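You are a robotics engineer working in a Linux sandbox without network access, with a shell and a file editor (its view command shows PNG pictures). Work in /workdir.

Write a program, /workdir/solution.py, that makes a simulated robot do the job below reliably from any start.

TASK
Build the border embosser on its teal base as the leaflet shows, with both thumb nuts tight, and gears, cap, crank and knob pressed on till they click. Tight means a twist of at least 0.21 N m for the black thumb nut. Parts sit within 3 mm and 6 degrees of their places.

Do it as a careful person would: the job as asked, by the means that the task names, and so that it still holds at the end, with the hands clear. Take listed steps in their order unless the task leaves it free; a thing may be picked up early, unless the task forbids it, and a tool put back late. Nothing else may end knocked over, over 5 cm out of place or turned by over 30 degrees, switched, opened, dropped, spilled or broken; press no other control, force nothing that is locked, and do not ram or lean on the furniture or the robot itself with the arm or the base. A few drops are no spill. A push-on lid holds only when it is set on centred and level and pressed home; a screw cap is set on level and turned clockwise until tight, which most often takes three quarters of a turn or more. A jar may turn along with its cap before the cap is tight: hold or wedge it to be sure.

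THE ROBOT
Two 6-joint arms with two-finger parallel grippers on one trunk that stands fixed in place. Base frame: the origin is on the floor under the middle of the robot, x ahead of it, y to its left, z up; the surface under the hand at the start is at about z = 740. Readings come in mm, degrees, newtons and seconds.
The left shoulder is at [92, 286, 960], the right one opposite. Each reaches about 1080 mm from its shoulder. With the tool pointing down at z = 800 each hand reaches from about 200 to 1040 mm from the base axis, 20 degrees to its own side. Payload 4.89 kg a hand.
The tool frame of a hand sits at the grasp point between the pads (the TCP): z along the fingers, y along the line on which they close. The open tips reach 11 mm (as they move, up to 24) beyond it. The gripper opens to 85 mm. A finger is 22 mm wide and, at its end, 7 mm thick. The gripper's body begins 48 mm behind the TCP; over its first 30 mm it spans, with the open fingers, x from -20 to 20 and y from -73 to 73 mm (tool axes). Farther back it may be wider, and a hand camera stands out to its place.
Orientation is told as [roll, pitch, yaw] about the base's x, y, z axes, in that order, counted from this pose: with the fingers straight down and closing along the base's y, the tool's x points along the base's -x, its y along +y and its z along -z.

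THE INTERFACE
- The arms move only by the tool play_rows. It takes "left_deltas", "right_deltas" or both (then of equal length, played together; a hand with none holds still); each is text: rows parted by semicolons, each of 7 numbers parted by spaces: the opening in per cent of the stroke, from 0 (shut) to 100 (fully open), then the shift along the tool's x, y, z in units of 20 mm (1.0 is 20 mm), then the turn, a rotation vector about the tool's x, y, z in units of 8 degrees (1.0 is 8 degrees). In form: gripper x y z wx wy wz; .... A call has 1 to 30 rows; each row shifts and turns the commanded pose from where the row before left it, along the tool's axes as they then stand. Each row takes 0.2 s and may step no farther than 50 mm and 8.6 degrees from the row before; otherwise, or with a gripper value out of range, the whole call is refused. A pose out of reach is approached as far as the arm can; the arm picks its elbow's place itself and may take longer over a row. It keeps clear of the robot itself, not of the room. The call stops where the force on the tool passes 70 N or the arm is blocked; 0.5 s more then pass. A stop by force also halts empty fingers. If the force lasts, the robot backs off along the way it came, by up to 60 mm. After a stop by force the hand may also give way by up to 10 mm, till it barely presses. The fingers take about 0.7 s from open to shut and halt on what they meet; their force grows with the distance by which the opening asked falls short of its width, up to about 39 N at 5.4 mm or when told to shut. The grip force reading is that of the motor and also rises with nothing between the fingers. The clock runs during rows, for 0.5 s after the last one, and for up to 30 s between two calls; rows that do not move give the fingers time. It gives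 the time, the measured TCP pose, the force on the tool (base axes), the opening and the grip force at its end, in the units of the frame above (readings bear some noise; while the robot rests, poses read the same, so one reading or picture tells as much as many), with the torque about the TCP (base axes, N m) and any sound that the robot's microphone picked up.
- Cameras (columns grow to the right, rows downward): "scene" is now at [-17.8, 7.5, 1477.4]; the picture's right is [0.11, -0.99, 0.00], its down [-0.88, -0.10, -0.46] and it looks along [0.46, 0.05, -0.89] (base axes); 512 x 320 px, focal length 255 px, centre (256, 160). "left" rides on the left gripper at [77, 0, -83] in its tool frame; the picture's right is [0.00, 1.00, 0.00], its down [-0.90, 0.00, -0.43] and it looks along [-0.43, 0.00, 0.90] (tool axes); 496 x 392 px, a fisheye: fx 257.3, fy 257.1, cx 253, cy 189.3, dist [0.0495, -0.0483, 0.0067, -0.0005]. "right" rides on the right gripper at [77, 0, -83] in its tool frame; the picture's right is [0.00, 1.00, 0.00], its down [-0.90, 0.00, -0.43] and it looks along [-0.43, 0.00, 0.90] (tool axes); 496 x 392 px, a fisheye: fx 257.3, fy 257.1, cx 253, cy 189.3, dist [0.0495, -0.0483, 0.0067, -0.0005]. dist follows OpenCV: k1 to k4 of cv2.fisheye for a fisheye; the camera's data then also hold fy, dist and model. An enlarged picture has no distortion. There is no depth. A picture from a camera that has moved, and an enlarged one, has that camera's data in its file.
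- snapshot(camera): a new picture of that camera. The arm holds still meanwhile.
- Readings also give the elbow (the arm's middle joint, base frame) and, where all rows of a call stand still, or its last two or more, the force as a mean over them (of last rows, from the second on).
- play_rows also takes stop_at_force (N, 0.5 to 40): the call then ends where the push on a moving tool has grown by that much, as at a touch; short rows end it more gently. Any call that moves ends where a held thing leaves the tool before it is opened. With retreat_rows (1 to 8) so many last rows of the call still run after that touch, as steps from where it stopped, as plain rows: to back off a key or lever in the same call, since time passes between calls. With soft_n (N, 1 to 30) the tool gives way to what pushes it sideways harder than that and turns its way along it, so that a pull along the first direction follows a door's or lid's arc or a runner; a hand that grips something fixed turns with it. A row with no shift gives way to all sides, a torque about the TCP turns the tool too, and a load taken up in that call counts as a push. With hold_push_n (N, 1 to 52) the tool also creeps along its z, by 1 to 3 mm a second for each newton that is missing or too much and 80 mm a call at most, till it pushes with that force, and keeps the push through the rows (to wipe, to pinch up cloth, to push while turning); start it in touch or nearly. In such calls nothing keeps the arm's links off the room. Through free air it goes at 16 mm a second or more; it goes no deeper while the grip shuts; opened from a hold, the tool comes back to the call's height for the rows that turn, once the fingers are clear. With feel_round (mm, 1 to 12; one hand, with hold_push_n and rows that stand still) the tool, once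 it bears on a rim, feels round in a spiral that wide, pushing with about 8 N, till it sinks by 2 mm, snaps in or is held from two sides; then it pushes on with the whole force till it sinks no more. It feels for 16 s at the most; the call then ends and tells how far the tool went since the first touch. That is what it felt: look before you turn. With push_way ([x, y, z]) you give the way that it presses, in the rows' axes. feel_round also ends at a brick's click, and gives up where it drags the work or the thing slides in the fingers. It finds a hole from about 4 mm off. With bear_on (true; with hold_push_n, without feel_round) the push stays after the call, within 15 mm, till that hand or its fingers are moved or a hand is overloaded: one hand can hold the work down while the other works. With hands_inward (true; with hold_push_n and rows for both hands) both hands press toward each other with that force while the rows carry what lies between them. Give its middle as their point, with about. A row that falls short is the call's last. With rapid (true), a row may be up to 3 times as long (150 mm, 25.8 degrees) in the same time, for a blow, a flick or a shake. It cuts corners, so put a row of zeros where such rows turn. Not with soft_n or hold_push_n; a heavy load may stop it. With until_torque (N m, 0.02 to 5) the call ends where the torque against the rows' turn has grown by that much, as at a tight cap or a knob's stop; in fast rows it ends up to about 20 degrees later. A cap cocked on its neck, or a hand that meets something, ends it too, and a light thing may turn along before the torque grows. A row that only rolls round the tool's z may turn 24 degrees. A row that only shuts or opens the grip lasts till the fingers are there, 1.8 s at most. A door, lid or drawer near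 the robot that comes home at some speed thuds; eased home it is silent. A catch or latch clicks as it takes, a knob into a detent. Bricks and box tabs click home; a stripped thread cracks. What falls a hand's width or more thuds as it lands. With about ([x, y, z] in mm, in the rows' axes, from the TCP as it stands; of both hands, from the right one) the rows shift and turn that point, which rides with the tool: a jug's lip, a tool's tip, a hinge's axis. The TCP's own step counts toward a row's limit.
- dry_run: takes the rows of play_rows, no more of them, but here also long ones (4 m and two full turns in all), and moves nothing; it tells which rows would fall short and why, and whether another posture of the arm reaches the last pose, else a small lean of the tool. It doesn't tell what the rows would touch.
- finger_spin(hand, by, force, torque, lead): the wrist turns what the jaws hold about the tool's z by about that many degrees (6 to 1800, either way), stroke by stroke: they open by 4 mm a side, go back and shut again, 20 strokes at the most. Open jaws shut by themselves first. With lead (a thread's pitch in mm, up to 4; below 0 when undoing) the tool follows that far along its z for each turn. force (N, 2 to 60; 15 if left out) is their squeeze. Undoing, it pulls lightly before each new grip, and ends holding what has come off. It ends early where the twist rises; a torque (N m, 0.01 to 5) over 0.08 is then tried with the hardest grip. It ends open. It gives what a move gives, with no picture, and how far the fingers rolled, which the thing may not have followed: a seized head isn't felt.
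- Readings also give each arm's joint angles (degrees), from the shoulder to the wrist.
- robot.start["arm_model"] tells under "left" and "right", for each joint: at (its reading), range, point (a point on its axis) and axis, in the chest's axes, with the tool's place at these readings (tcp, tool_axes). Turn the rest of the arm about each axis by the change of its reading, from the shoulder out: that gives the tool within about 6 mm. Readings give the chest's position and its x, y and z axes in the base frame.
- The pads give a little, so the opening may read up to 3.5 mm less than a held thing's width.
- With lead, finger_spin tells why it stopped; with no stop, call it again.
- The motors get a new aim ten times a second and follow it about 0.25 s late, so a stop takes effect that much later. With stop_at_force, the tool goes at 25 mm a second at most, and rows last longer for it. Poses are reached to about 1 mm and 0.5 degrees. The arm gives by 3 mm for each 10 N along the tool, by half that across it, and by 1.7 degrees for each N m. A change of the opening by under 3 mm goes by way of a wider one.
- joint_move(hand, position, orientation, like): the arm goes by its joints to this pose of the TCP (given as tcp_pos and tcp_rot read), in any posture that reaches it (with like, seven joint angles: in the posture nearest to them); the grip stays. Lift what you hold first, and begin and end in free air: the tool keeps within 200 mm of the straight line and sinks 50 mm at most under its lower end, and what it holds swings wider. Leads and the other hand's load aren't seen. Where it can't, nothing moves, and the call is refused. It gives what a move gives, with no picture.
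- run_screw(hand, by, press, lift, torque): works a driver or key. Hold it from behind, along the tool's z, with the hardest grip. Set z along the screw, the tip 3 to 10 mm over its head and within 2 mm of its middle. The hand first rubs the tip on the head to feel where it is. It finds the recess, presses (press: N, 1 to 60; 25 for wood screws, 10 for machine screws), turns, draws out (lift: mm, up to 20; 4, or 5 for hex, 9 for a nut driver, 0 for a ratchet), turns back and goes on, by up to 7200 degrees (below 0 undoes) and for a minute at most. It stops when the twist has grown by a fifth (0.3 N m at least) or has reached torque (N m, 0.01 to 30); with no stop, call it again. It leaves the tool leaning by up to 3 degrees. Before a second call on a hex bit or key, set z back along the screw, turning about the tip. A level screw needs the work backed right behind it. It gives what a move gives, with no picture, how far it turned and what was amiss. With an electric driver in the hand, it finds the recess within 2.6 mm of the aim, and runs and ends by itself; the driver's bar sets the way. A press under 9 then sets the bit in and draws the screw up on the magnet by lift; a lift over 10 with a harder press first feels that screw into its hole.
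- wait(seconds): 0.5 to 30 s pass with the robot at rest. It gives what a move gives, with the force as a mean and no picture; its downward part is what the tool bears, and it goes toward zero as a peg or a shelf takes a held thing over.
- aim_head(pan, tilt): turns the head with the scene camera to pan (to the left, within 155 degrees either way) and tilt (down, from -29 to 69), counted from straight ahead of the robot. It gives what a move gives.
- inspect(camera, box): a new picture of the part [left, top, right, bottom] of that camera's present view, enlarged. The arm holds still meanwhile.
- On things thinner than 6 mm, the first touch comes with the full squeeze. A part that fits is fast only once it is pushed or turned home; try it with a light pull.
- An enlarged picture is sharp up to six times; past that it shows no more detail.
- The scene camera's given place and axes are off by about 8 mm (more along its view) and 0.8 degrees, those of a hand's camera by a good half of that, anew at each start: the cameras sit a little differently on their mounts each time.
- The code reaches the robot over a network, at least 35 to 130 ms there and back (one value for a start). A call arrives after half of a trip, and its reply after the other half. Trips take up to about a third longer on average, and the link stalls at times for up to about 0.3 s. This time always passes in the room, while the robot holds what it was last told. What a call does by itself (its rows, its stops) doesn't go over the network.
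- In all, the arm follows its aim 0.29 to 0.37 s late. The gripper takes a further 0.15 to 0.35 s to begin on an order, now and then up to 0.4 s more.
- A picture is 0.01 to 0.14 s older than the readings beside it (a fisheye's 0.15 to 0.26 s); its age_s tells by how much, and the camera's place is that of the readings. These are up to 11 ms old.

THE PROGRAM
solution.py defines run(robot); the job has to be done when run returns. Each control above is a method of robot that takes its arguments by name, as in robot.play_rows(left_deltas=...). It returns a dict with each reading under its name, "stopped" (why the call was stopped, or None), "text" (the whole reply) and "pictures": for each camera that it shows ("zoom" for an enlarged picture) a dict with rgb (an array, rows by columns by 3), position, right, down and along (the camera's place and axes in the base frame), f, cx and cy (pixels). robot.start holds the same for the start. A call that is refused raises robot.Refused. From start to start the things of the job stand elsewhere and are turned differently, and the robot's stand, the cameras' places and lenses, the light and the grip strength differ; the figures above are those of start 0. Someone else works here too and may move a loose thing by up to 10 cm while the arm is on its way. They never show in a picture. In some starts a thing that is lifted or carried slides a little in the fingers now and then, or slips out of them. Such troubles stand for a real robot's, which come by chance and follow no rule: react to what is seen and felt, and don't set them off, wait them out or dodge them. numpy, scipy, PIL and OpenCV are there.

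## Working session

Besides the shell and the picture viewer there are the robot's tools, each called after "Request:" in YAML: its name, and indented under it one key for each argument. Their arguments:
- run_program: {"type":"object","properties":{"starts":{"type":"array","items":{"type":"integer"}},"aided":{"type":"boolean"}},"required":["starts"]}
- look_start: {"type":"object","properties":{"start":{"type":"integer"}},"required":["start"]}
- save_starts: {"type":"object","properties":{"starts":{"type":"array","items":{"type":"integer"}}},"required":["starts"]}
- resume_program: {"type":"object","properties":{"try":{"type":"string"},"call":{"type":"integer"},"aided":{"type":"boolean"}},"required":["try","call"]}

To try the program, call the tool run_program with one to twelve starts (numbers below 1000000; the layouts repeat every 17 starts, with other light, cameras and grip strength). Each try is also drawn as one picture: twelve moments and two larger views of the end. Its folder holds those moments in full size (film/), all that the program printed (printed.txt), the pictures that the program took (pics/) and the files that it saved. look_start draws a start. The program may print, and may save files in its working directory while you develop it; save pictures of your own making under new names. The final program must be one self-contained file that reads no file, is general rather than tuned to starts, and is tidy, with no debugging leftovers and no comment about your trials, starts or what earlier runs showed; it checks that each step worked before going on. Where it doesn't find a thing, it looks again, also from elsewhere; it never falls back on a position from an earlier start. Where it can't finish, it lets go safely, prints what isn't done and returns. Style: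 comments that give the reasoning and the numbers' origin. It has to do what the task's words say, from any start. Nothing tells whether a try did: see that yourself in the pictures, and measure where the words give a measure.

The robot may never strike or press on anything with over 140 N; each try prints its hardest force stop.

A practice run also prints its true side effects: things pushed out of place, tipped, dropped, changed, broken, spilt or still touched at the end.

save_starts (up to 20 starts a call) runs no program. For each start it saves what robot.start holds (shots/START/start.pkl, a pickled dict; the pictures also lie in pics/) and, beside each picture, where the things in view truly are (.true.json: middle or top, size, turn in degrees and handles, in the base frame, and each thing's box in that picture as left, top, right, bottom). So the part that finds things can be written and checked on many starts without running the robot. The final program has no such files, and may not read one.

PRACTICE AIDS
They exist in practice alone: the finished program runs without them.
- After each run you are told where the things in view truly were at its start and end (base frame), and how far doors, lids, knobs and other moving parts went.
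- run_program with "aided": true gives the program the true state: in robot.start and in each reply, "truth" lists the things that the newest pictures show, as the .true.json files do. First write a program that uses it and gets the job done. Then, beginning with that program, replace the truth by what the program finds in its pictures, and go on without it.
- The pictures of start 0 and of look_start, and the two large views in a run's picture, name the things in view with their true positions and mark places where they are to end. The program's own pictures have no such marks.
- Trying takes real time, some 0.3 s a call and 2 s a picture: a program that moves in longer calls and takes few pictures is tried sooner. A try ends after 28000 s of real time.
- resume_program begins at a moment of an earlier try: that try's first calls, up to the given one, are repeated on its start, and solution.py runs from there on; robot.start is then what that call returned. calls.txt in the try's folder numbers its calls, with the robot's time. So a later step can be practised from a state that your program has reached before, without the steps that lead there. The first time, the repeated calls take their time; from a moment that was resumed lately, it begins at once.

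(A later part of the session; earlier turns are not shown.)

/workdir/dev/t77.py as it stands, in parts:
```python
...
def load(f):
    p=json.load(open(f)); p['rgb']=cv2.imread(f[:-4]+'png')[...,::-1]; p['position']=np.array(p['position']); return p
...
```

View /workdir/tmp/ends.png

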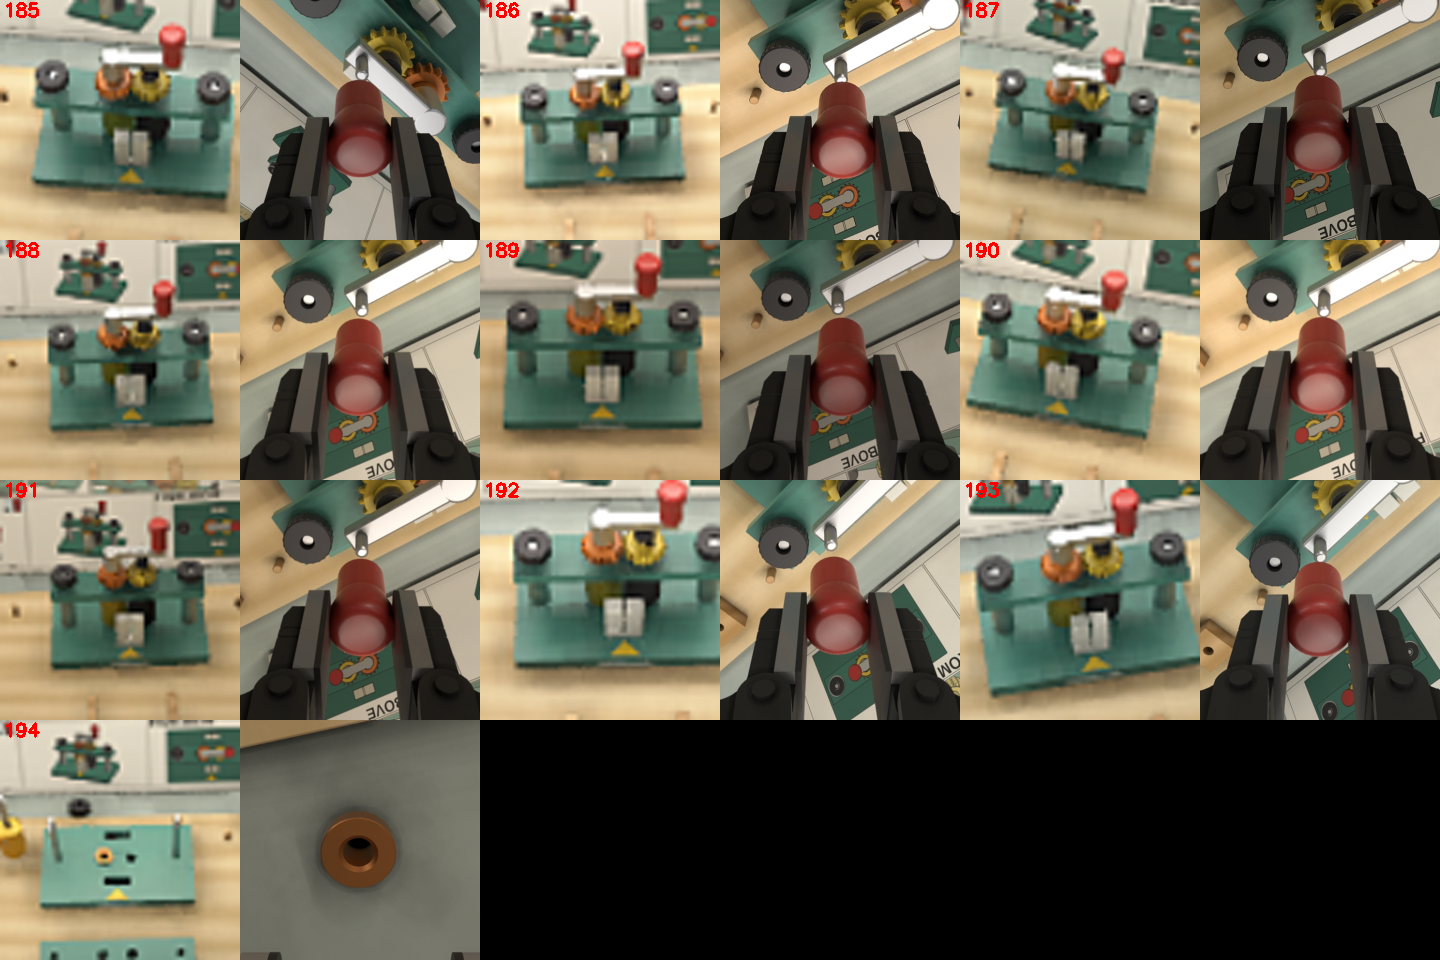

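```bash
cd /workdir && python3 - <<'E'
import glob,json,cv2,numpy as np,os
fs=sorted(glob.glob('runs/041_start194/pics/*_zoom.png'))
sel=[f for f in fs if 95<=int(os.path.basename(f)[:3])<=215]
tiles=[]
for f in sel[:24]:
    im=cv2.resize(cv2.imread(f),(250,250)); j=json.load(open(f[:-4]+'.json'))
    cv2.putText(im,os.path.basename(f)[:3],(2,14),0,0.5,(0,0,255),2); tiles.append(im)
    print(os.path.basename(f)[:3], np.round(j['position'],1), np.round(j['along'],3))
while len(tiles)%6: tiles.append(np.zeros((250,250,3),np.uint8))
cv2.imwrite('tmp/m194.png',np.vstack([np.hstack(tiles[i:i+6]) for i in range(0,len(tiles),6)]))
E
sed -n 185,300p src/50_moves.py; grep -n "def width_fits" -A14 src/*.py; grep -n "def set_fingers" -A22 src/40_arm.py
```

```text
096 [ 527.6  -83.3 1169.5] [ 0.269  0.001 -0.963]
099 [ 433.3  115.8 1106.8] [ 0.268  0.004 -0.963]
103 [ 525.3 -301.7 1167.5] [ 0.269  0.004 -0.963]
106 [ 435.4 -105.  1106.9] [ 0.268  0.004 -0.963]
110 [ 331.5 -301.6 1168.9] [ 0.269  0.004 -0.963]
113 [ 232.4 -107.  1107.5] [ 0.266  0.003 -0.964]
117 [ 390.6 -324.6 1003.3] [ 0.266 -0.045 -0.963]
120 [ 358.  -195.3  962.3] [ 0.265 -0.039 -0.964]
126 [ 325.  -323.8  928.6] [ 0.428 -0.    -0.904]
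142 [ 389.7 -326.7 1180.4] [ 0.269  0.005 -0.963]
145 [ 293.1 -123.6 1113.8] [ 0.268  0.002 -0.963]
151 [ 470.4   30.4 1091.9] [ 0.265  0.001 -0.964]
154 [ 392.8 -123.2 1044.5] [ 0.265  0.001 -0.964]
158 [ 468.6   43.5 1023. ] [ 0.265  0.001 -0.964]
161 [411.7 -80.  981.8] [ 0.27   0.002 -0.963]
167 [ 397.6 -317.8 1001.5] [ 0.234 -0.132 -0.963]
170 [ 405.9 -186.3  963.5] [ 0.232 -0.13  -0.964]
175 [ 338.3 -281.7  929.9] [ 0.365 -0.227 -0.903]
190 [ 392.5 -328.6 1176.7] [ 0.268  0.001 -0.963]
193 [ 295.7 -124.9 1117. ] [ 0.268  0.001 -0.963]
199 [ 471.7   29.3 1094.6] [ 0.271  0.002 -0.963]
202 [ 396.8 -127.5 1044.2] [ 0.262  0.002 -0.965]
205 [ 469.5   41.3 1021.1] [ 0.27   0.004 -0.963]
208 [412.4 -73.4 983.3] [ 0.269 -0.001 -0.963]
def reading_bias(views):
    """The TCP as it reads, less where the camera's data put it. These data may also set the
    camera farther along its line of sight than CAMERA does; that part turns with the tool, and is
    left to the mount where it stands well out from the estimate's error of about 0.3 mm."""
    offs = np.array([view.raw(CAMERA.t) - view.picture["position"] for view in views])
    sights = np.array([view.raw.R @ CAMERA.axis for view in views])
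    varying = sights - sights.mean(0)
    along = (varying * offs).sum() / ((varying ** 2).sum() + 0.05)
    return (offs - along * (abs(along) > 0.9) * sights).mean(0)


def solve_calibration(arm, shots):
    """Sets the arm's kit frame and errors to what fits all shots. Gives each one's miss (px)."""
    arm.bias = reading_bias([view for view, _ in shots])
    # The unknowns and their spreads: the kit's place and yaw, the readings' lean, the mount.
    prior = np.r_[arm.kit.t, arm.kit.yaw, np.zeros(9)]
    spreads = np.array([20, 20, 10, 3, 0.15, 0.15, 0.15, 5, 5, 6, 0.5, 0.5, 0.5])

    def misses(x):
        arm.kit, arm.lean, arm.mount = Pose(turn(x[3] * Z), x[:3]), turn(x[4:7]), x[7:]
        for view, (points, found, normals) in shots:
            view.pose = arm.camera_pose(view.picture, view.raw)
            yield ((view.project(points) - found) * normals).sum(1)

    def errors(x):
        # The points of one view share its pose's noise, so each counts for little, and a far-off
        # one for less still. The spreads count in full: till the hand has turned, they alone
        # tell a shift of the mount from one of the kit.
        return np.concatenate([(x - prior) / spreads, *(0.5 * np.arcsinh(m) for m in misses(x))])

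    return [np.median(abs(m)) for m in misses(least_squares(errors, prior, x_scale=spreads).x)]


def colour_gain(views):
    """The factors that give the board round the base the colour WOOD."""
    wood = []
    for view in views:
        spots = view.on_level(view.grid(4), BOARD_TOP)
        bare = within(spots, BOARD, 8) & ~within(spots, (-170, 75, -115, 115))
        wood.append(view.rgb[::4, ::4][bare])
    wood = np.concatenate(wood)
    usual = np.median(wood, 0)
    # Red is the first to be overexposed and blue the last, so the hue is taken where red is not.
    sound = wood[(wood[:, 0] > 0.85 * usual[0]) & (wood[:, 0] < 250)]
    hue = np.median(sound, 0) if len(sound) > 50 else usual
    return WOOD / hue * hue[2] / usual[2]


def calibrate(arm, twist):
    """Finds the kit's frame and the errors of the arm's camera from views of the base's top, all
    turned by twist. The views differ in turn, tilt, distance and place in the picture, for each
    of these tells one pair of errors apart. Where one is out of reach, the tool leans forward."""
    arm.lean, arm.mount = np.eye(3), np.zeros(6)
    bodies = FIXTURES + [UNKNOWN_PARTS]
    middle, inward, shots = np.array([-6, 0, BASE_TOP]), -arm.sign, []
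    for yaw, pitch, distance, off_axis in (
            (0, 15, 380, (0, -10)), (0, 0, 400, (30 * inward, -10)), (0, -25, 285, (0, -8)),
            (0, 0, 400, (-30 * inward, -10)), (85 * inward, 0, 245, (0, -10)),
            (150 * inward, 10, 300, (0, -8)), (-80 * inward, 0, 300, (0, -15))):
        for forward, share in ((0, 1), (10, 0.9), (20, 0.9), (30, 0.9), (40, 0.9)):
            goal = arm.aimed(middle, turn(-forward * Y) @ tool_axes(yaw + twist, pitch),
                             max(share * distance, 245), off_axis)
            if has_way(arm, goal, bodies):
                break
        else:
            continue
        travel(arm, goal, bodies, opening=STROKE)
        view = arm.look(middle, 215 if shots else 330)
        if not shots:
            shift, match = find_base(view, middle, 200, 2, range(-6, 7, 2))
            if match < 0.4:
                continue
            view.pose = shift.inverse() @ view.pose
        edges = match_marks(view)
        if edges:
            shots.append((view, edges))
            misses = solve_calibration(arm, shots)
    # A good view fits to 0.2 px. One that disagrees with the rest is left out.
    if len(shots) > 5 and max(misses) > 0.45:
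        del shots[np.argmax(misses)]
        misses = solve_calibration(arm, shots)
    turns = [wrap(view.raw.yaw - shots[0][0].raw.yaw) for view, _ in shots]
    if len(shots) < 4 or np.median(misses) > 0.5 or np.ptp(turns) < 70:
        raise Trouble(f"the {arm.side} camera could not be calibrated on the base")
    arm.gain = colour_gain([view for view, _ in shots])
    note("calibrated", arm.side, len(shots), np.array(misses), arm.kit.t, turn_vector(arm.lean), arm.mount, arm.bias)


def go_and_look(arm, target, size, distance, yaw, bodies, asides):
    """A picture of the target with the hand turned to about this yaw, from one of these angles
    aside (0 is from straight above). Gives None if the arm has no such view."""
    for forward, by, farther, aside in itertools.product(
            (0, 20, -20), (0, 60, -60, 120, -120), (1, 1.3), asides):
        R = turn(forward * Y) @ tool_axes(yaw + by, 10)
        goal = arm.aimed(target, R, distance * farther, (aside, 0 if aside else -15))
        eye, top = goal(CAMERA.t), (target + 8 * Z)[None]
        if (arm.reachable([goal])[0][0] and gaps_along(arm, [goal], STROKE, bodies)[0] > 15
                and all(remoteness(goal, miss) > 40 for miss, _ in arm.misses)
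                and not any(b.hides(eye, top)[0] and b.shape.distance(b.pose.local(top))[0] > 10
                            for b in bodies)
                and has_way(arm, goal, bodies)):
            travel(arm, goal, bodies, opening=STROKE)
            return arm.look(target, size)
    return None


def view_pair(arm, target, size, distance, yaw, bodies):
    """Pictures from above and from aside, which together tell heights and tilts."""
    views = [go_and_look(arm, target, size, distance, yaw, bodies, asides)
             for asides in ((0,), (28 * arm.sign, -28 * arm.sign))]
    return [view for view in views if view]


src/70_bench.py:356:def width_fits(arm, grasp):
src/70_bench.py-357-    """The pads give, so the opening reads up to 3.5 mm less than the part's width."""
src/70_bench.py-358-    return -3.7 < arm.width - grasp.width < 2
src/70_bench.py-359-
src/70_bench.py-360-
src/70_bench.py-361-def held(arm):
src/70_bench.py-362-    """The grasp as the part now sits in the fingers."""
src/70_bench.py-363-    return Grasp(arm.load.pose.inverse(), arm.grasp.grip)
src/70_bench.py-364-
src/70_bench.py-365-
297:    def set_fingers(self, opening):
298-        """The first row lasts till the fingers are there; the second lets them come to rest."""
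299-        self.opening = opening
300-        self.play([], rest=1)
301-        self.play([], rest=1)
302-
303-    def camera_pose(self, picture, raw):
304-        """Where the hand camera truly was, in the kit's frame."""
305-        tool = self.lean @ raw.R
306-        axes = tool @ turn(self.mount[3:]) @ raw.R.T @ given_axes(picture)
307-        tcp = picture["position"] - raw.R @ CAMERA.t + self.bias
308-        return self.kit.inverse() @ Pose(axes, tcp + tool @ (CAMERA.t + self.mount[:3]))
309-
310-    def aimed(self, target, R, distance, off_axis=(0, 0)):
311-        """The tool's pose from which the camera sees target at these angles right and down."""
312-        way = CAMERA.R @ unit([*np.tan(np.radians(off_axis)), 1])
313-        return Pose(R, target - R @ (CAMERA.t + self.mount[:3] + distance * way))
314-
315-    def look(self, target, size):
316-        """An enlarged picture, about size mm wide at the target."""
317-        lens = self.robot.start["pictures"][self.side]
318-        x, y, z = (self.pose @ CAMERA.shifted(self.mount[:3])).local(target)
319-        off = np.arctan2(np.hypot(x, y), z)
```

View /workdir/tmp/m194.png

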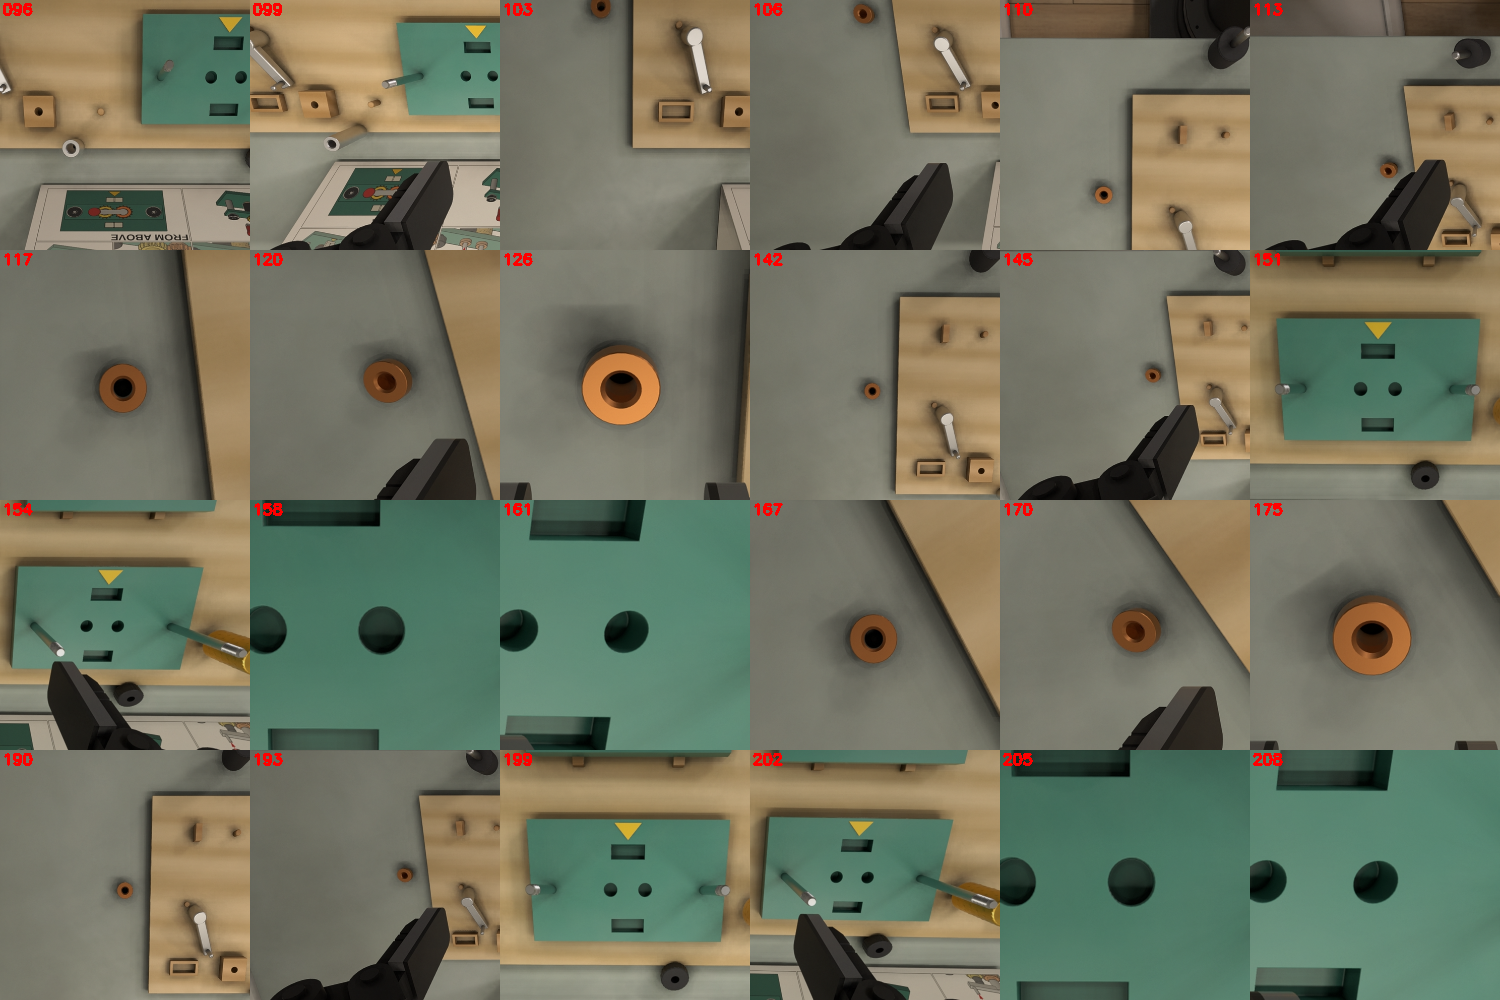

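```bash
cd /workdir && cmp solution.py tmp/final_v2.py && cat > solution.py <<'E'
def run(robot):
    s = robot.start
    print({k: v for k, v in s.items() if k.startswith("right")})
    r = robot.snapshot(camera="right")
    r = robot.inspect(camera="right", box=[173, 190, 333, 350])
    r = robot.wait(seconds=1)
    print(r["text"])
E
cat dev/recal.py | head -60; grep -n "^HOVER" src/*.py; grep -n "BUSH" src/15_kinds.py src/60_grasps.py src/65_seats.py; sed -n 1,75p src/60_grasps.py
```

```text
from geo import *
os.makedirs('data',exist_ok=True)
for r in sys.argv[1:]:
    D=pickle.load(open(f'{r}/data.pkl','rb')); n=r.split('start')[1]
    if 'right' not in D: continue
    for side in ('left','right'):
        a=Arm.__new__(Arm); kR,kt,_,_,_=D[side]; a.kit=Pose(kR,kt)
        shots=[(v,match_marks(v)) for v in map(unpack,D['calib'][side])]
        m=solve_calibration(a,[s for s in shots if s[1]]); print(n,side[0],len([s for s in shots if s[1]]),round(m,2),a.kit.t,round(a.kit.yaw,2),turn_vector(a.lean),a.mount)
        gain=colour_gain([v for v,e in shots])
        D[side]=(a.kit.R,a.kit.t,a.lean,a.mount,a.bias)
        for d in D['calib'][side]+D['survey']+[x for t,vs in D['close'] for x in vs]:
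            if d['side']==side:
                d['gain']=gain; raw=Pose(*d['raw']); p=a.camera_pose(d['pic'],raw); d['R'],d['t']=p.R,p.t
                tool=a.kit.inverse()@Pose(a.lean@raw.R,raw.t); d['tool']=(tool.R,tool.t)
    pickle.dump(D,open(f'data/{n}.pkl','wb'))
src/60_grasps.py:83:HOVER = 70.0  # from this far back the hand camera has the grasp in the middle of its picture
src/15_kinds.py:58:BUSH = Kind("bush", Shape(
src/65_seats.py:42:    Seat("left bush in the base", BUSH, (0, LEFT, 18), [9]),
src/65_seats.py:43:    Seat("right bush in the base", BUSH, (0, RIGHT, 18), [9]),
src/65_seats.py:52:    Seat("left bush in the bridge", BUSH, (0, LEFT, 80), [(BRASS_TOP - 80, BRASS_ROLLER), 9]),
src/65_seats.py:53:    Seat("right bush in the bridge", BUSH, (0, RIGHT, 80), [(BLACK_TOP - 80, BLACK_ROLLER), 9]),
# ---------------------------------------------------------------------------------------------
# Choosing grasps
# ---------------------------------------------------------------------------------------------

class Grasp:
    """The tool's pose in a part's frame, and how poorly it holds there."""

    def __init__(self, tool, grip):
        self.tool, self.grip, self.width = tool, grip, grip[1]
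        self.slant = round(angle_between(tool.axis, -Z))
        self.cost = 0.0

    def contact(self, face):
        """The points of the grip's face that lie under the pads (22 by 37 mm)."""
        x, _, z = self.tool.local(face).T
        z -= tip_depth(self.width)
        return face[(abs(x) < 10) & (z < -0.4) & (z > -36)]


def face_of(grip, steps=(2, 2, 1)):
    return np.array(list(itertools.product(*map(spread, grip[2], grip[3], steps))))


def extent(points):
    return np.linalg.norm(np.ptp(points, axis=0)) if len(points) else 0.0


@cache
def grasps(kind):
    """The ways to hold a part. The longer the line on which it meets the pads, the less it can
    swivel between them."""
    found = {}
    for grip in kind.grips:
        closing, width, lo, hi = grip
        face, spots = face_of(grip), face_of(grip, (14, 14, np.clip((hi[2] - lo[2]) / 7, 1.5, 9)))
        if closing is not None:
            ways = [closing, -closing]
        else:
            ways = [turn(a * Z) @ Y for a in (range(0, 360, 30) if kind.period else [0])]
        hand, down = hand_balls(width + 1.4, True), -X if closing is Z else -Z
        for way, angle in itertools.product(ways, range(-165, 181, 15)):
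            if closing is Z and not kind.period and angle:
                continue
            R = turn(angle * way) @ np.column_stack([np.cross(way, down), way, down])
            choices = ((0.5, 2, 4, 7), (0, -4, 4)) if angle % 180 else ((1.5, 2.5, 3.5), (0,))
            for spot, depth, off in itertools.product(spots, *choices):
                grasp = Grasp(Pose(R, spot + R @ (off, 0, depth - tip_depth(width))), grip)
                under = grasp.contact(face)
                if extent(under) < 2.9:
                    continue
                lever = np.linalg.norm((under.mean(0) - kind.balance)[:2])
                # The hand stops up to 1.5 mm off, and with too little bite rides over the part.
                # A flange or a hub, taken from above, is 6 mm high; the tips should use all of it.
                bite = tip_depth(width) - grasp.tool.local(under)[:, 2].min()
                shallow = 0.45 * max(4 - bite, 0) if angle % 180 else 0.9 * max(5.5 - bite, 0)
                grasp.cost = 6 / min(extent(under), 30) + 0.03 * (lever + abs(off)) + shallow
                # Of grasps that are nearly the same, only the best is kept.
                mesh = 0.1 * kind.shape.reach + 0.5 if angle % 180 else 1
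                key = (width, angle, *way, *np.round(grasp.tool.t / mesh))
                if ((key not in found or grasp.cost < found[key].cost) and
                        (kind.shape.distance(grasp.tool(hand[:, :3])) - hand[:, 3]).min() > 0.25):
                    found[key] = grasp
    return list(found.values())


def alike(kind, pose):
    """The poses in which the part fills the same room."""
    R = pose.R
    if not kind.period and 3 < pose.tilt < 177:
        level = unit(np.cross(Z, pose.axis))
        R = np.column_stack([np.cross(level, pose.axis), level, pose.axis])
    poses = [Pose(R @ turn(a * Z), pose.t) for a in range(0, 360, kind.period or 15)]
    if kind.reversible:
        poses += [p @ Pose(turn(180 * Y), kind.shape.height * Z) for p in poses]
    return poses
```

Request:
resume_program:
  try: "041_start194"
  call: 112

```text
start 194: the program ran to its end; ended at 164 s after 3 calls; force stops 0; side effects: none; picture: runs/042_start194/film.png
truly, at the start (base frame, mm): bronze bush middle [273.0, 118.0, 747.0], turned -24.0 degrees; bronze bush middle [561.0, 296.0, 748.0], turned -26.0 degrees; bronze bush middle [406.0, -324.0, 747.0], turned -175.0 degrees; brass pattern roller middle [496.0, 154.0, 806.0], turned 143.0 degrees; black pressure roller middle [251.0, -193.0, 791.0], turned 113.0 degrees; white strip guide middle [413.0, 380.0, 764.0], turned 123.0 degrees; spacer tube middle [379.0, 324.0, 777.0], turned 76.0 degrees; white strip guide middle [253.0, 2.0, 746.0], turned -102.0 degrees; spacer tube middle [550.0, -134.0, 777.0], turned -36.0 degrees; teal bridge plate middle [347.0, 30.0, 764.0], turned -90.0 degrees; black thumb nut middle [274.0, 219.0, 754.0], turned 88.0 degrees; black thumb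 nut middle [562.0, 79.0, 751.0], turned -56.0 degrees; orange gear middle [253.0, -99.0, 748.0], turned -145.0 degrees; yellow gear middle [335.0, 387.0, 748.0], turned -85.0 degrees; black spindle cap middle [455.0, 265.0, 757.0], turned 172.0 degrees; silver crank middle [461.0, -220.0, 766.0], turned 20.0 degrees
truly, at the end (base frame, mm): bronze bush middle [273.0, 118.0, 747.0], turned -24.0 degrees; bronze bush middle [561.0, 296.0, 748.0], turned -26.0 degrees; bronze bush middle [406.0, -324.0, 747.0], turned -175.0 degrees; brass pattern roller middle [496.0, 154.0, 806.0], turned 143.0 degrees; black pressure roller middle [251.0, -193.0, 791.0], turned 113.0 degrees; white strip guide middle [413.0, 380.0, 764.0], turned 123.0 degrees; spacer tube middle [379.0, 324.0, 777.0], turned 76.0 degrees; white strip guide middle [253.0, 2.0, 746.0], turned -102.0 degrees; spacer tube middle [550.0, -134.0, 777.0], turned -36.0 degrees; teal bridge plate middle [347.0, 30.0, 764.0], turned -90.0 degrees; black thumb nut middle [274.0, 219.0, 754.0], turned 88.0 degrees; black thumb nut middle [562.0, 79.0, 751.0], turned -56.0 degrees; orange gear middle [253.0, -99.0, 748.0], turned -145.0 degrees; yellow gear middle [335.0, 387.0, 748.0], turned -85.0 degrees; black spindle cap middle [455.0, 265.0, 757.0], turned 172.0 degrees; silver crank middle [461.0, -220.0, 766.0], turned 20.0 degrees
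{'right_tcp_pos': [405.7, -323.8, 779.6], 'right_tcp_rot': [0.1, 0.3, -0.3], 'right_contact_force': [0.3, 0.1, -1.1], 'right_mean force': [-0.03, 0.14, -0.01], 'right_torque': [-0.01, 0.0, -0.01], 'right_width': 0.3, 'right_gripper_force': 16.9, 'right_joint angles': [-6.4, 9.7, 0.0, 145.8, 155.2, 90.0, -6.1], 'right_elbow': [131.8, -419.6, 1380.7], "right joints allow a turn about the tool's z of": [180.0, -160.0]}
clock: 164.4
left_tcp_pos: [449.9, 439.7, 1159.3]
left_tcp_rot: [0.0, 0.1, 0.1]
left_contact_force: [-0.1, -0.5, -0.2]
left_mean force: [-0.15, 0.04, 0.1]
left_torque: [-0.02, -0.01, 0.02]
left_width: 85.3
left_gripper_force: 0.1
left_joint angles: [-22.9, -16.9, 0.0, 101.8, 84.8, 90.1, -22.8]
left_elbow: [-52.8, 364.4, 1365.4]
right_tcp_pos: [405.7, -323.8, 779.6]
right_tcp_rot: [0.1, 0.3, -0.3]
right_contact_force: [1.1, 0.2, 0.6]
right_mean force: [-0.04, -0.06, -0.04]
right_torque: [0.0, -0.01, 0.01]
right_width: 0.3
right_gripper_force: 16.2
right_joint angles: [-6.4, 9.7, 0.0, 145.8, 155.2, 90.0, -6.1]
right_elbow: [131.8, -419.6, 1380.7]
chest position: [0.3, -0.2, 960.1]
chest axes: [[1.0, 0.0, 0.0], [0.0, 1.0, 0.0], [0.0, 0.0, 1.0]]
head pan, tilt: [-1.9, 60.8]
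```

```bash
cd /workdir && cp tmp/final_v2.py solution.py; ls -d runs/042*; ls runs/042*/pics | tail -8
```

```text
runs/042_start194
134_right.json
134_right.png
135_zoom.json
135_zoom.png
```

```bash
cd /workdir && cat runs/042_start194/pics/134_right.json; echo; cat runs/041_start194/pics/000_right.json;  echo; cat runs/041_start194/pics/000_left.json; echo; cat dev/geo.py | head -40; cat build.sh; cat dev/r1.py; cat dev/hook.py | head -60; sed -n 1,120p src/70_bench.py; sed -n 315,345p src/40_arm.py; grep -n "^CAMERA\|^BOARD\|^BASE_TOP" src/*.py; nproc
```

```text
{"position": [326.7, -323.7, 860.7], "right": [0.0054, 1.0, 0.0019], "down": [0.9048, -0.0058, 0.4257], "along": [0.4257, -0.0006, -0.9048], "f": 257.3, "cx": 253.0, "cy": 189.3, "fy": 257.1, "dist": [0.0495, -0.0483, 0.0067, -0.0005], "model": "fisheye", "age_s": 0.195}
{"position": [563.3, -243.7, 1088.8], "right": [-0.0003, 1.0, 0.0005], "down": [0.9025, 0.0001, 0.4307], "along": [0.4307, 0.0006, -0.9025], "f": 257.3, "cx": 253.0, "cy": 189.3, "fy": 257.1, "dist": [0.0495, -0.0483, 0.0067, -0.0005], "model": "fisheye", "age_s": 0.189}
{"position": [565.4, 343.5, 1108.3], "right": [-0.0006, 1.0, 0.0003], "down": [0.9024, 0.0004, 0.4308], "along": [0.4308, 0.0005, -0.9024], "f": 257.3, "cx": 253.0, "cy": 189.3, "fy": 257.1, "dist": [0.0495, -0.0483, 0.0067, -0.0005], "model": "fisheye", "age_s": 0.239}
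"""dev: load runs, refit calibration, fit shape parameters"""
import sys,glob,os; sys.path[:0]=['/workdir','/workdir/dev']
from lib import *
from mont import mont
def draw(v,bodies,scale=2,col=(0,0,255),crop=None):
    im=cv2.resize(v.rgb[...,::-1],None,fx=scale,fy=scale,interpolation=cv2.INTER_CUBIC)
    for b in bodies:
        p,t=b.shape.edges(b.pose.local(v.eye)); q=(v.project(b.pose(p))+.5)*scale-.5
        for x,y in q:
            if 0<=x<im.shape[1]-1 and 0<=y<im.shape[0]-1: im[int(y+.5),int(x+.5)]=col
    if crop is not None:
        c,h=crop; c=(v.project(c)*scale).astype(int); im=cv2.copyMakeBorder(im,h,h,h,h,cv2.BORDER_CONSTANT); c=np.clip(c,0,im.shape[0]-2*h-1); im=im[c[1]:c[1]+2*h,c[0]:c[0]+2*h]
    return im
from scipy.spatial import cKDTree
GOOD=[17,18,19,20,22,23,24,25,26,28,29,31,32,33]
def load(n): return pickle.load(open(f'/workdir/data/{n}.pkl','rb'))
def fitp(build,x0,views,reaches=(8,5,3,2,1.5),spread=3.0,occl=(),minc=5):
    """build(x)-> list of (body, views or None)"""
    x0=np.array(x0,float); x=x0.copy()
    for reach in reaches:
        M=[]
        for k,(b,vs) in enumerate(build(x)):
            for v in (views if vs is None else vs):
                if not v.inside(v.project(b.centre),-b.shape.reach/v.pixel_size(b.centre)): continue
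                p,t=b.shape.edges(b.pose.local(v.eye)); p=b.pose(p); t=t@b.pose.R.T
                ok=v.inside(v.project(p),5)
                for o in list(occl)+v.blockers: ok&=~o.hides(v.eye,p)
                if ok.sum()<4: continue
                f,n,c=v.find_edges(p[ok],t[ok],reach); u=c>minc
                if u.sum()>2: M.append((k,v,f[u],n[u]))
        def res(x):
            B=build(x); out=[(x-x0)/spread]
            for k,v,f,n in M:
                b=B[k][0]; p,t=b.shape.edges(b.pose.local(v.eye)); p=b.pose(p); t=t@b.pose.R.T
                q=v.project(p); nn=v.normals(p,t); w=reach*2
                feat=lambda n:w*np.stack([n[:,0]**2-n[:,1]**2,2*n[:,0]*n[:,1]],1)
                i=cKDTree(np.hstack([q,feat(nn)])).query(np.hstack([f,feat(n)]))[1]
                out.append(((f-q[i])*nn[i]).sum(1)*np.sign((nn[i]*n).sum(1)))
            return np.concatenate(out)
        for it in range(2):
#!/bin/bash
# build.sh [extra dev file...]: concatenates the sources
cd /workdir; cat src/*.py dev/hook.py > dev/lib.py; cat dev/lib.py "$@" > solution.py

import traceback
_run = run
_leave = Job.leave
def final_look(self):
    try:
        if len(self.built) == len(SEATS):
            arm = self.arms[0] if np.linalg.norm(self.arms[0].pose.t - self.arms[0].home.t) > 20 else self.arms[1]
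            views = view_pair(arm, np.array([0, 0, 115.]), 190, 300, 90 * arm.sign, self.bodies())
            out = []
            for s in SEATS[-7:]:
                p = fit(Part(s.kind, s.pose), views, self.bodies(self.built[s])[1:], springs((2, 2, 2), (1.5, 1.5, 5)))
                out.append(f'{s.kind.name} {(p.pose.t - s.pose.t).round(1)} {p.sharp:.2f}' + (f' yaw {p.pose.yaw:.1f}' if s.kind is CRANK else ''))
            note('FINAL', ' | '.join(out)); keep('final', views, None, self)
    except Trouble as t: print('final look', t)
    _leave(self)
Job.leave = final_look
def run(robot):
    try:
        _run(Counted(robot))
    except Exception:
        print(traceback.format_exc())
    print(' ' * 2500)
import pickle, time
np.set_printoptions(suppress=True, precision=2, linewidth=220)
T0 = time.time()
def note(*a):
    print('%5.0f' % (time.time() - T0), 'k%d' % KEPT[0], *[np.round(x, 2) if isinstance(x, (float, np.floating)) else x for x in a], flush=True)
def pack(v):
    return dict(rgb=cv2.imencode('.png', v.rgb)[1], pic={k: x for k, x in v.picture.items() if k != 'rgb'}, R=v.pose.R, t=v.pose.t, gain=v.gain, side=v.side,
                raw=(v.raw.R, v.raw.t), tool=(v.blockers[0].pose.R, v.blockers[0].pose.t), width=getattr(v, 'width', 85.0))
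def unpack(d):
    pic = dict(d['pic'], rgb=cv2.imdecode(d['rgb'], 1))
    v = View(pic, Pose(d['R'], d['t']), d.get('gain', 1.0), finger_bodies(Pose(*d['tool']), d['width'])); v.picture = pic; v.side = d['side']; v.raw = Pose(*d['raw']); v.width = d['width']
    return v
KEPT = [0]
def PL(L): return [(KINDS.index(p.kind), p.pose.R, p.pose.t, p.sharp, p.coloured, p.score) for p in L]
def LP(L):
    out = []
    for i, R, t, *r in L:
        out.append(Part(KINDS[i], Pose(R, t)))
        if r: out[-1].sharp, out[-1].coloured, out[-1].score = r
    return out
def keep(tag, views, part=None, b=None, leading=(), doubted=None):
    KEPT[0] += 1
    pickle.dump((tag, [pack(v) for v in views], part and PL([part])[0], b and dict(loose=PL(b.loose), built=PL(b.built.values()), leading=[views.index(v) for v in leading], doubted=doubted and PL([doubted]))), open(f'k{KEPT[0]:03d}_{tag}.pkl', 'wb'))
class Counted:
    def __init__(s, robot, n=0): s.r, s.n, s.start, s.Refused = robot, n, robot.start, robot.Refused
    def __getattr__(s, k):
        f = getattr(s.r, k)
        def g(**a):
            s.n += 1; r = f(**a); st = r.get('stopped')
            if st and not any(w in st for w in ('changed', 'it sank', 'rose to the')): print('      STOP', s.n, k, {x: y for x, y in a.items() if 'deltas' not in x}, st[:230], flush=True)
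            return r
        return g
def save_state(b, k):
    pickle.dump(dict(k=k, n=b.robot.n, start={x: b.robot.start[x] for x in ('arm_model', 'chest position')}, loose=PL(b.loose), built=PL(b.built.values()),
        arms=[(a.kit.R, a.kit.t, a.lean, a.mount, a.bias, a.gain, a.opening) for a in b.arms]), open(f'state{k}.pkl', 'wb'))
    note('=== step', k, SEATS[k].name if k < len(SEATS) else 'end', 'after call', b.robot.n)
def load_state(robot, path):
    S = pickle.load(open(path, 'rb')); r = Counted(robot, S['n']); r.start = dict(robot.start, **S['start']); b = Job(r)
    b.loose, b.built = LP(S['loose']), dict(zip(SEATS, LP(S['built'])))
    for a, s in zip(b.arms, S["arms"]): R, t, a.lean, a.mount, a.bias, a.gain, a.opening = s; a.kit = Pose(R, t)
    return b, S['k']
def extra(reply):
    return ' | '.join(l for l in reply['text'].split('\n') if not l.startswith(('left_', 'right_', 'clock', 'chest', 'head pan')))
KINDS = [BUSH, GUIDE, BRASS_ROLLER, BLACK_ROLLER, SPACER, BRIDGE, NUT, ORANGE_GEAR, YELLOW_GEAR, CAP, CRANK, KNOB]
_look = Arm.look
def _look2(self, *a):
    v = _look(self, *a); v.side, v.width = self.side, self.width
    return v
Arm.look = _look2
_fos = Job.fit_over_seat
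def _fos2(self, seat, views, up_to):
    seen = _fos(self, seat, views, up_to)
    note("  in seat", seen.pose.t - seat.pose.t, seen.pose.tilt, seen.sharp, seen.coloured, seen.score)
    keep("seat", views, seen, self)
    return seen
Job.fit_over_seat = _fos2
# ---------------------------------------------------------------------------------------------
# Keeping track of the parts
# ---------------------------------------------------------------------------------------------

# Patches of 265 mm that cover the board and the table round it, and then the rest of the table.
NEAR_PATCHES = [(-135, 110), (65, 110), (65, 330), (-135, 330)]
FAR_PATCHES = [(-135, 540), (65, 540), (230, 540), (230, 330)]


class Bench:
    """The two arms and what is known of the parts."""

    def __init__(self, robot):
        self.robot = robot
        self.arms = left, right = Arm(robot, "left"), Arm(robot, "right")
        left.other, right.other = right, left
        self.loose = []
        self.built = {}

    def bodies(self, *without):
        return FIXTURES + [p for p in self.loose + list(self.built.values()) if p not in without]

    @property
    def needed(self):
        return Counter(seat.kind for seat in SEATS if seat not in self.built)

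    def arms_for(self, spot):
        return sorted(self.arms, key=lambda arm: -arm.sign * spot[1])

    def use(self, arm):
        park(arm.other, self.bodies())

    def update(self, views, leading, doubted=None):
        """Brings the list of loose parts into line with new pictures."""
        known, guesses = [], []
        for part in self.loose:
            others = self.bodies(part)
            if part is doubted or any(share_in_sight(v, part, others[1:]) > 0.7 for v in leading):
                refit = fit_loose(part, views, others)
                (known if convincing(refit, 0.7) and part is not doubted else guesses).append(refit)
            else:
                known.append(part)
        others = known + list(self.built.values())
        found = known + find_parts(self.needed, leading, views, others, guesses)
        # The base's holes and marks can pass for parts, so only a missing part can be there.
        missing = self.needed - Counter(p.kind for p in found if not within(p.centre, BASE))
        found = [p for p in found if p.kind in missing or not within(p.centre, BASE)]
        # So can shadows, so a faint find goes where enough of its kind are seen far better.
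        self.loose = [p for p in found if p.sharp > 0.6 or self.needed[p.kind] > sum(
            q.kind is p.kind and q.sharp > p.sharp + 0.15 for q in found)]
        keep("update", views, None, self, leading, doubted)

    def patch_views(self, arm, patches, yaw=0):
        bodies = self.bodies() + [UNKNOWN_PARTS]
        park(arm.other, bodies)
        return [view_pair(arm, np.array([x, arm.sign * y, 15.0]), 265, 420, yaw, bodies)
                for x, y in patches]

    def take_in(self, pairs):
        self.update([view for pair in pairs for view in pair], [pair[0] for pair in pairs if pair])

    def get_bearings(self):
        """Surveys the kit; if that fails, again with the hands turned another way."""
        for twist in (0, 15, -15):
            try:
                return self.survey(twist)
            except Trouble as trouble:
                print(f"survey: {trouble}")
        raise Trouble("the kit could not be surveyed")

    def survey(self, twist):
        locate_kit(self.robot, self.arms)
        pairs = []
        for arm in self.arms:
            park(arm.other, FIXTURES + [UNKNOWN_PARTS])
            calibrate(arm, twist)
            pairs += self.patch_views(arm, NEAR_PATCHES, twist)
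        # The bridge has its own rests on the board; the pictures tell whether it is there.
        self.loose = [Part(BRIDGE, BRIDGE_START)]
        self.take_in(pairs)
        note("survey", sorted(Counter(p.kind.name for p in self.loose).items()))

    def views_of(self, spot, size, distance, bodies, first=None, yaw=0):
        """It takes two views to tell heights; if one arm cannot get both, the other helps."""
        views = []
        for arm in [first, first.other] if first else self.arms_for(spot):
            if len(views) < 2:
                self.use(arm)
                views += view_pair(arm, spot, size, distance, yaw, bodies)
        return views

    def look_at(self, spot, size, distance, bodies, doubted=None, first=None, yaw=0):
        views = self.views_of(spot, size, distance, bodies, first, yaw)
        if views:
            self.update(views, views[:1], doubted)

    def look_round(self, spot):
        """Looks for what was moved from here or fell here."""
        note("look round", spot)
        spot = np.array([np.clip(spot[0], -160, 75), spot[1], 15.0])
        self.look_at(spot, 300, 430, self.bodies() + [UNKNOWN_PARTS])

    def check_base(self):
        """The base stands loose on the board. If it has been pushed, the kit's frame goes along."""
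        views = self.views_of(BASE_TOP * Z, 215, 330, self.bodies() + [UNKNOWN_PARTS])
        shift = base_shift(views, self.bodies())
        note("base", shift.t, shift.yaw)
        keep("base", views, None, self)
        if np.linalg.norm(shift.t) + abs(shift.yaw) > 1.3:
            for arm in self.arms:
                arm.kit = arm.kit @ shift
            for part in self.loose:
                part.pose = shift.inverse() @ part.pose

    def examine(self, part, arm=None, yaw=0):
        """Looks at a part closely. Gives it as it is then seen, or None if it is not there."""
        size = 2 * part.shape.reach + 80
        for by in (0, 120):
            self.look_at(part.centre, size, 260, self.bodies(), part, arm, yaw + by)
            near = [p for p in self.loose if np.linalg.norm(p.centre - part.centre) < 30]
    def look(self, target, size):
        """An enlarged picture, about size mm wide at the target."""
        lens = self.robot.start["pictures"][self.side]
        x, y, z = (self.pose @ CAMERA.shifted(self.mount[:3])).local(target)
        off = np.arctan2(np.hypot(x, y), z)
        middle = (lens["cx"], lens["cy"]) + lens["f"] * off * unit([x, y])
        limit = np.array(lens["rgb"].shape[1::-1])
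        half = np.clip(lens["f"] * np.arctan(size / 2 / np.linalg.norm([x, y, z])), 30, 150)
        middle = np.clip(middle, 40, limit - 40)
        lo, hi = np.maximum(middle - half, 0), np.minimum(middle + half, limit)
        reply = self.robot.inspect(camera=self.side, box=[*map(float, lo), *map(float, hi)])
        picture, raw = self.listen(reply)["pictures"]["zoom"], self.raw_pose
        view = View(picture, self.camera_pose(picture, raw), self.gain,
                    finger_bodies(self.pose, self.width))
        view.picture, view.raw = picture, raw
        return view


src/10_shapes.py:144:BOARD_TOP, BASE_TOP = 11.0, 27.0
src/10_shapes.py:145:BOARD = (-185.0, 75.0, -320.0, 320.0)
src/40_arm.py:8:CAMERA = Pose(turn(-25.56 * Y) @ turn(90 * Z), (77, 0, -83))  # as given, in the tool's frame
2
```

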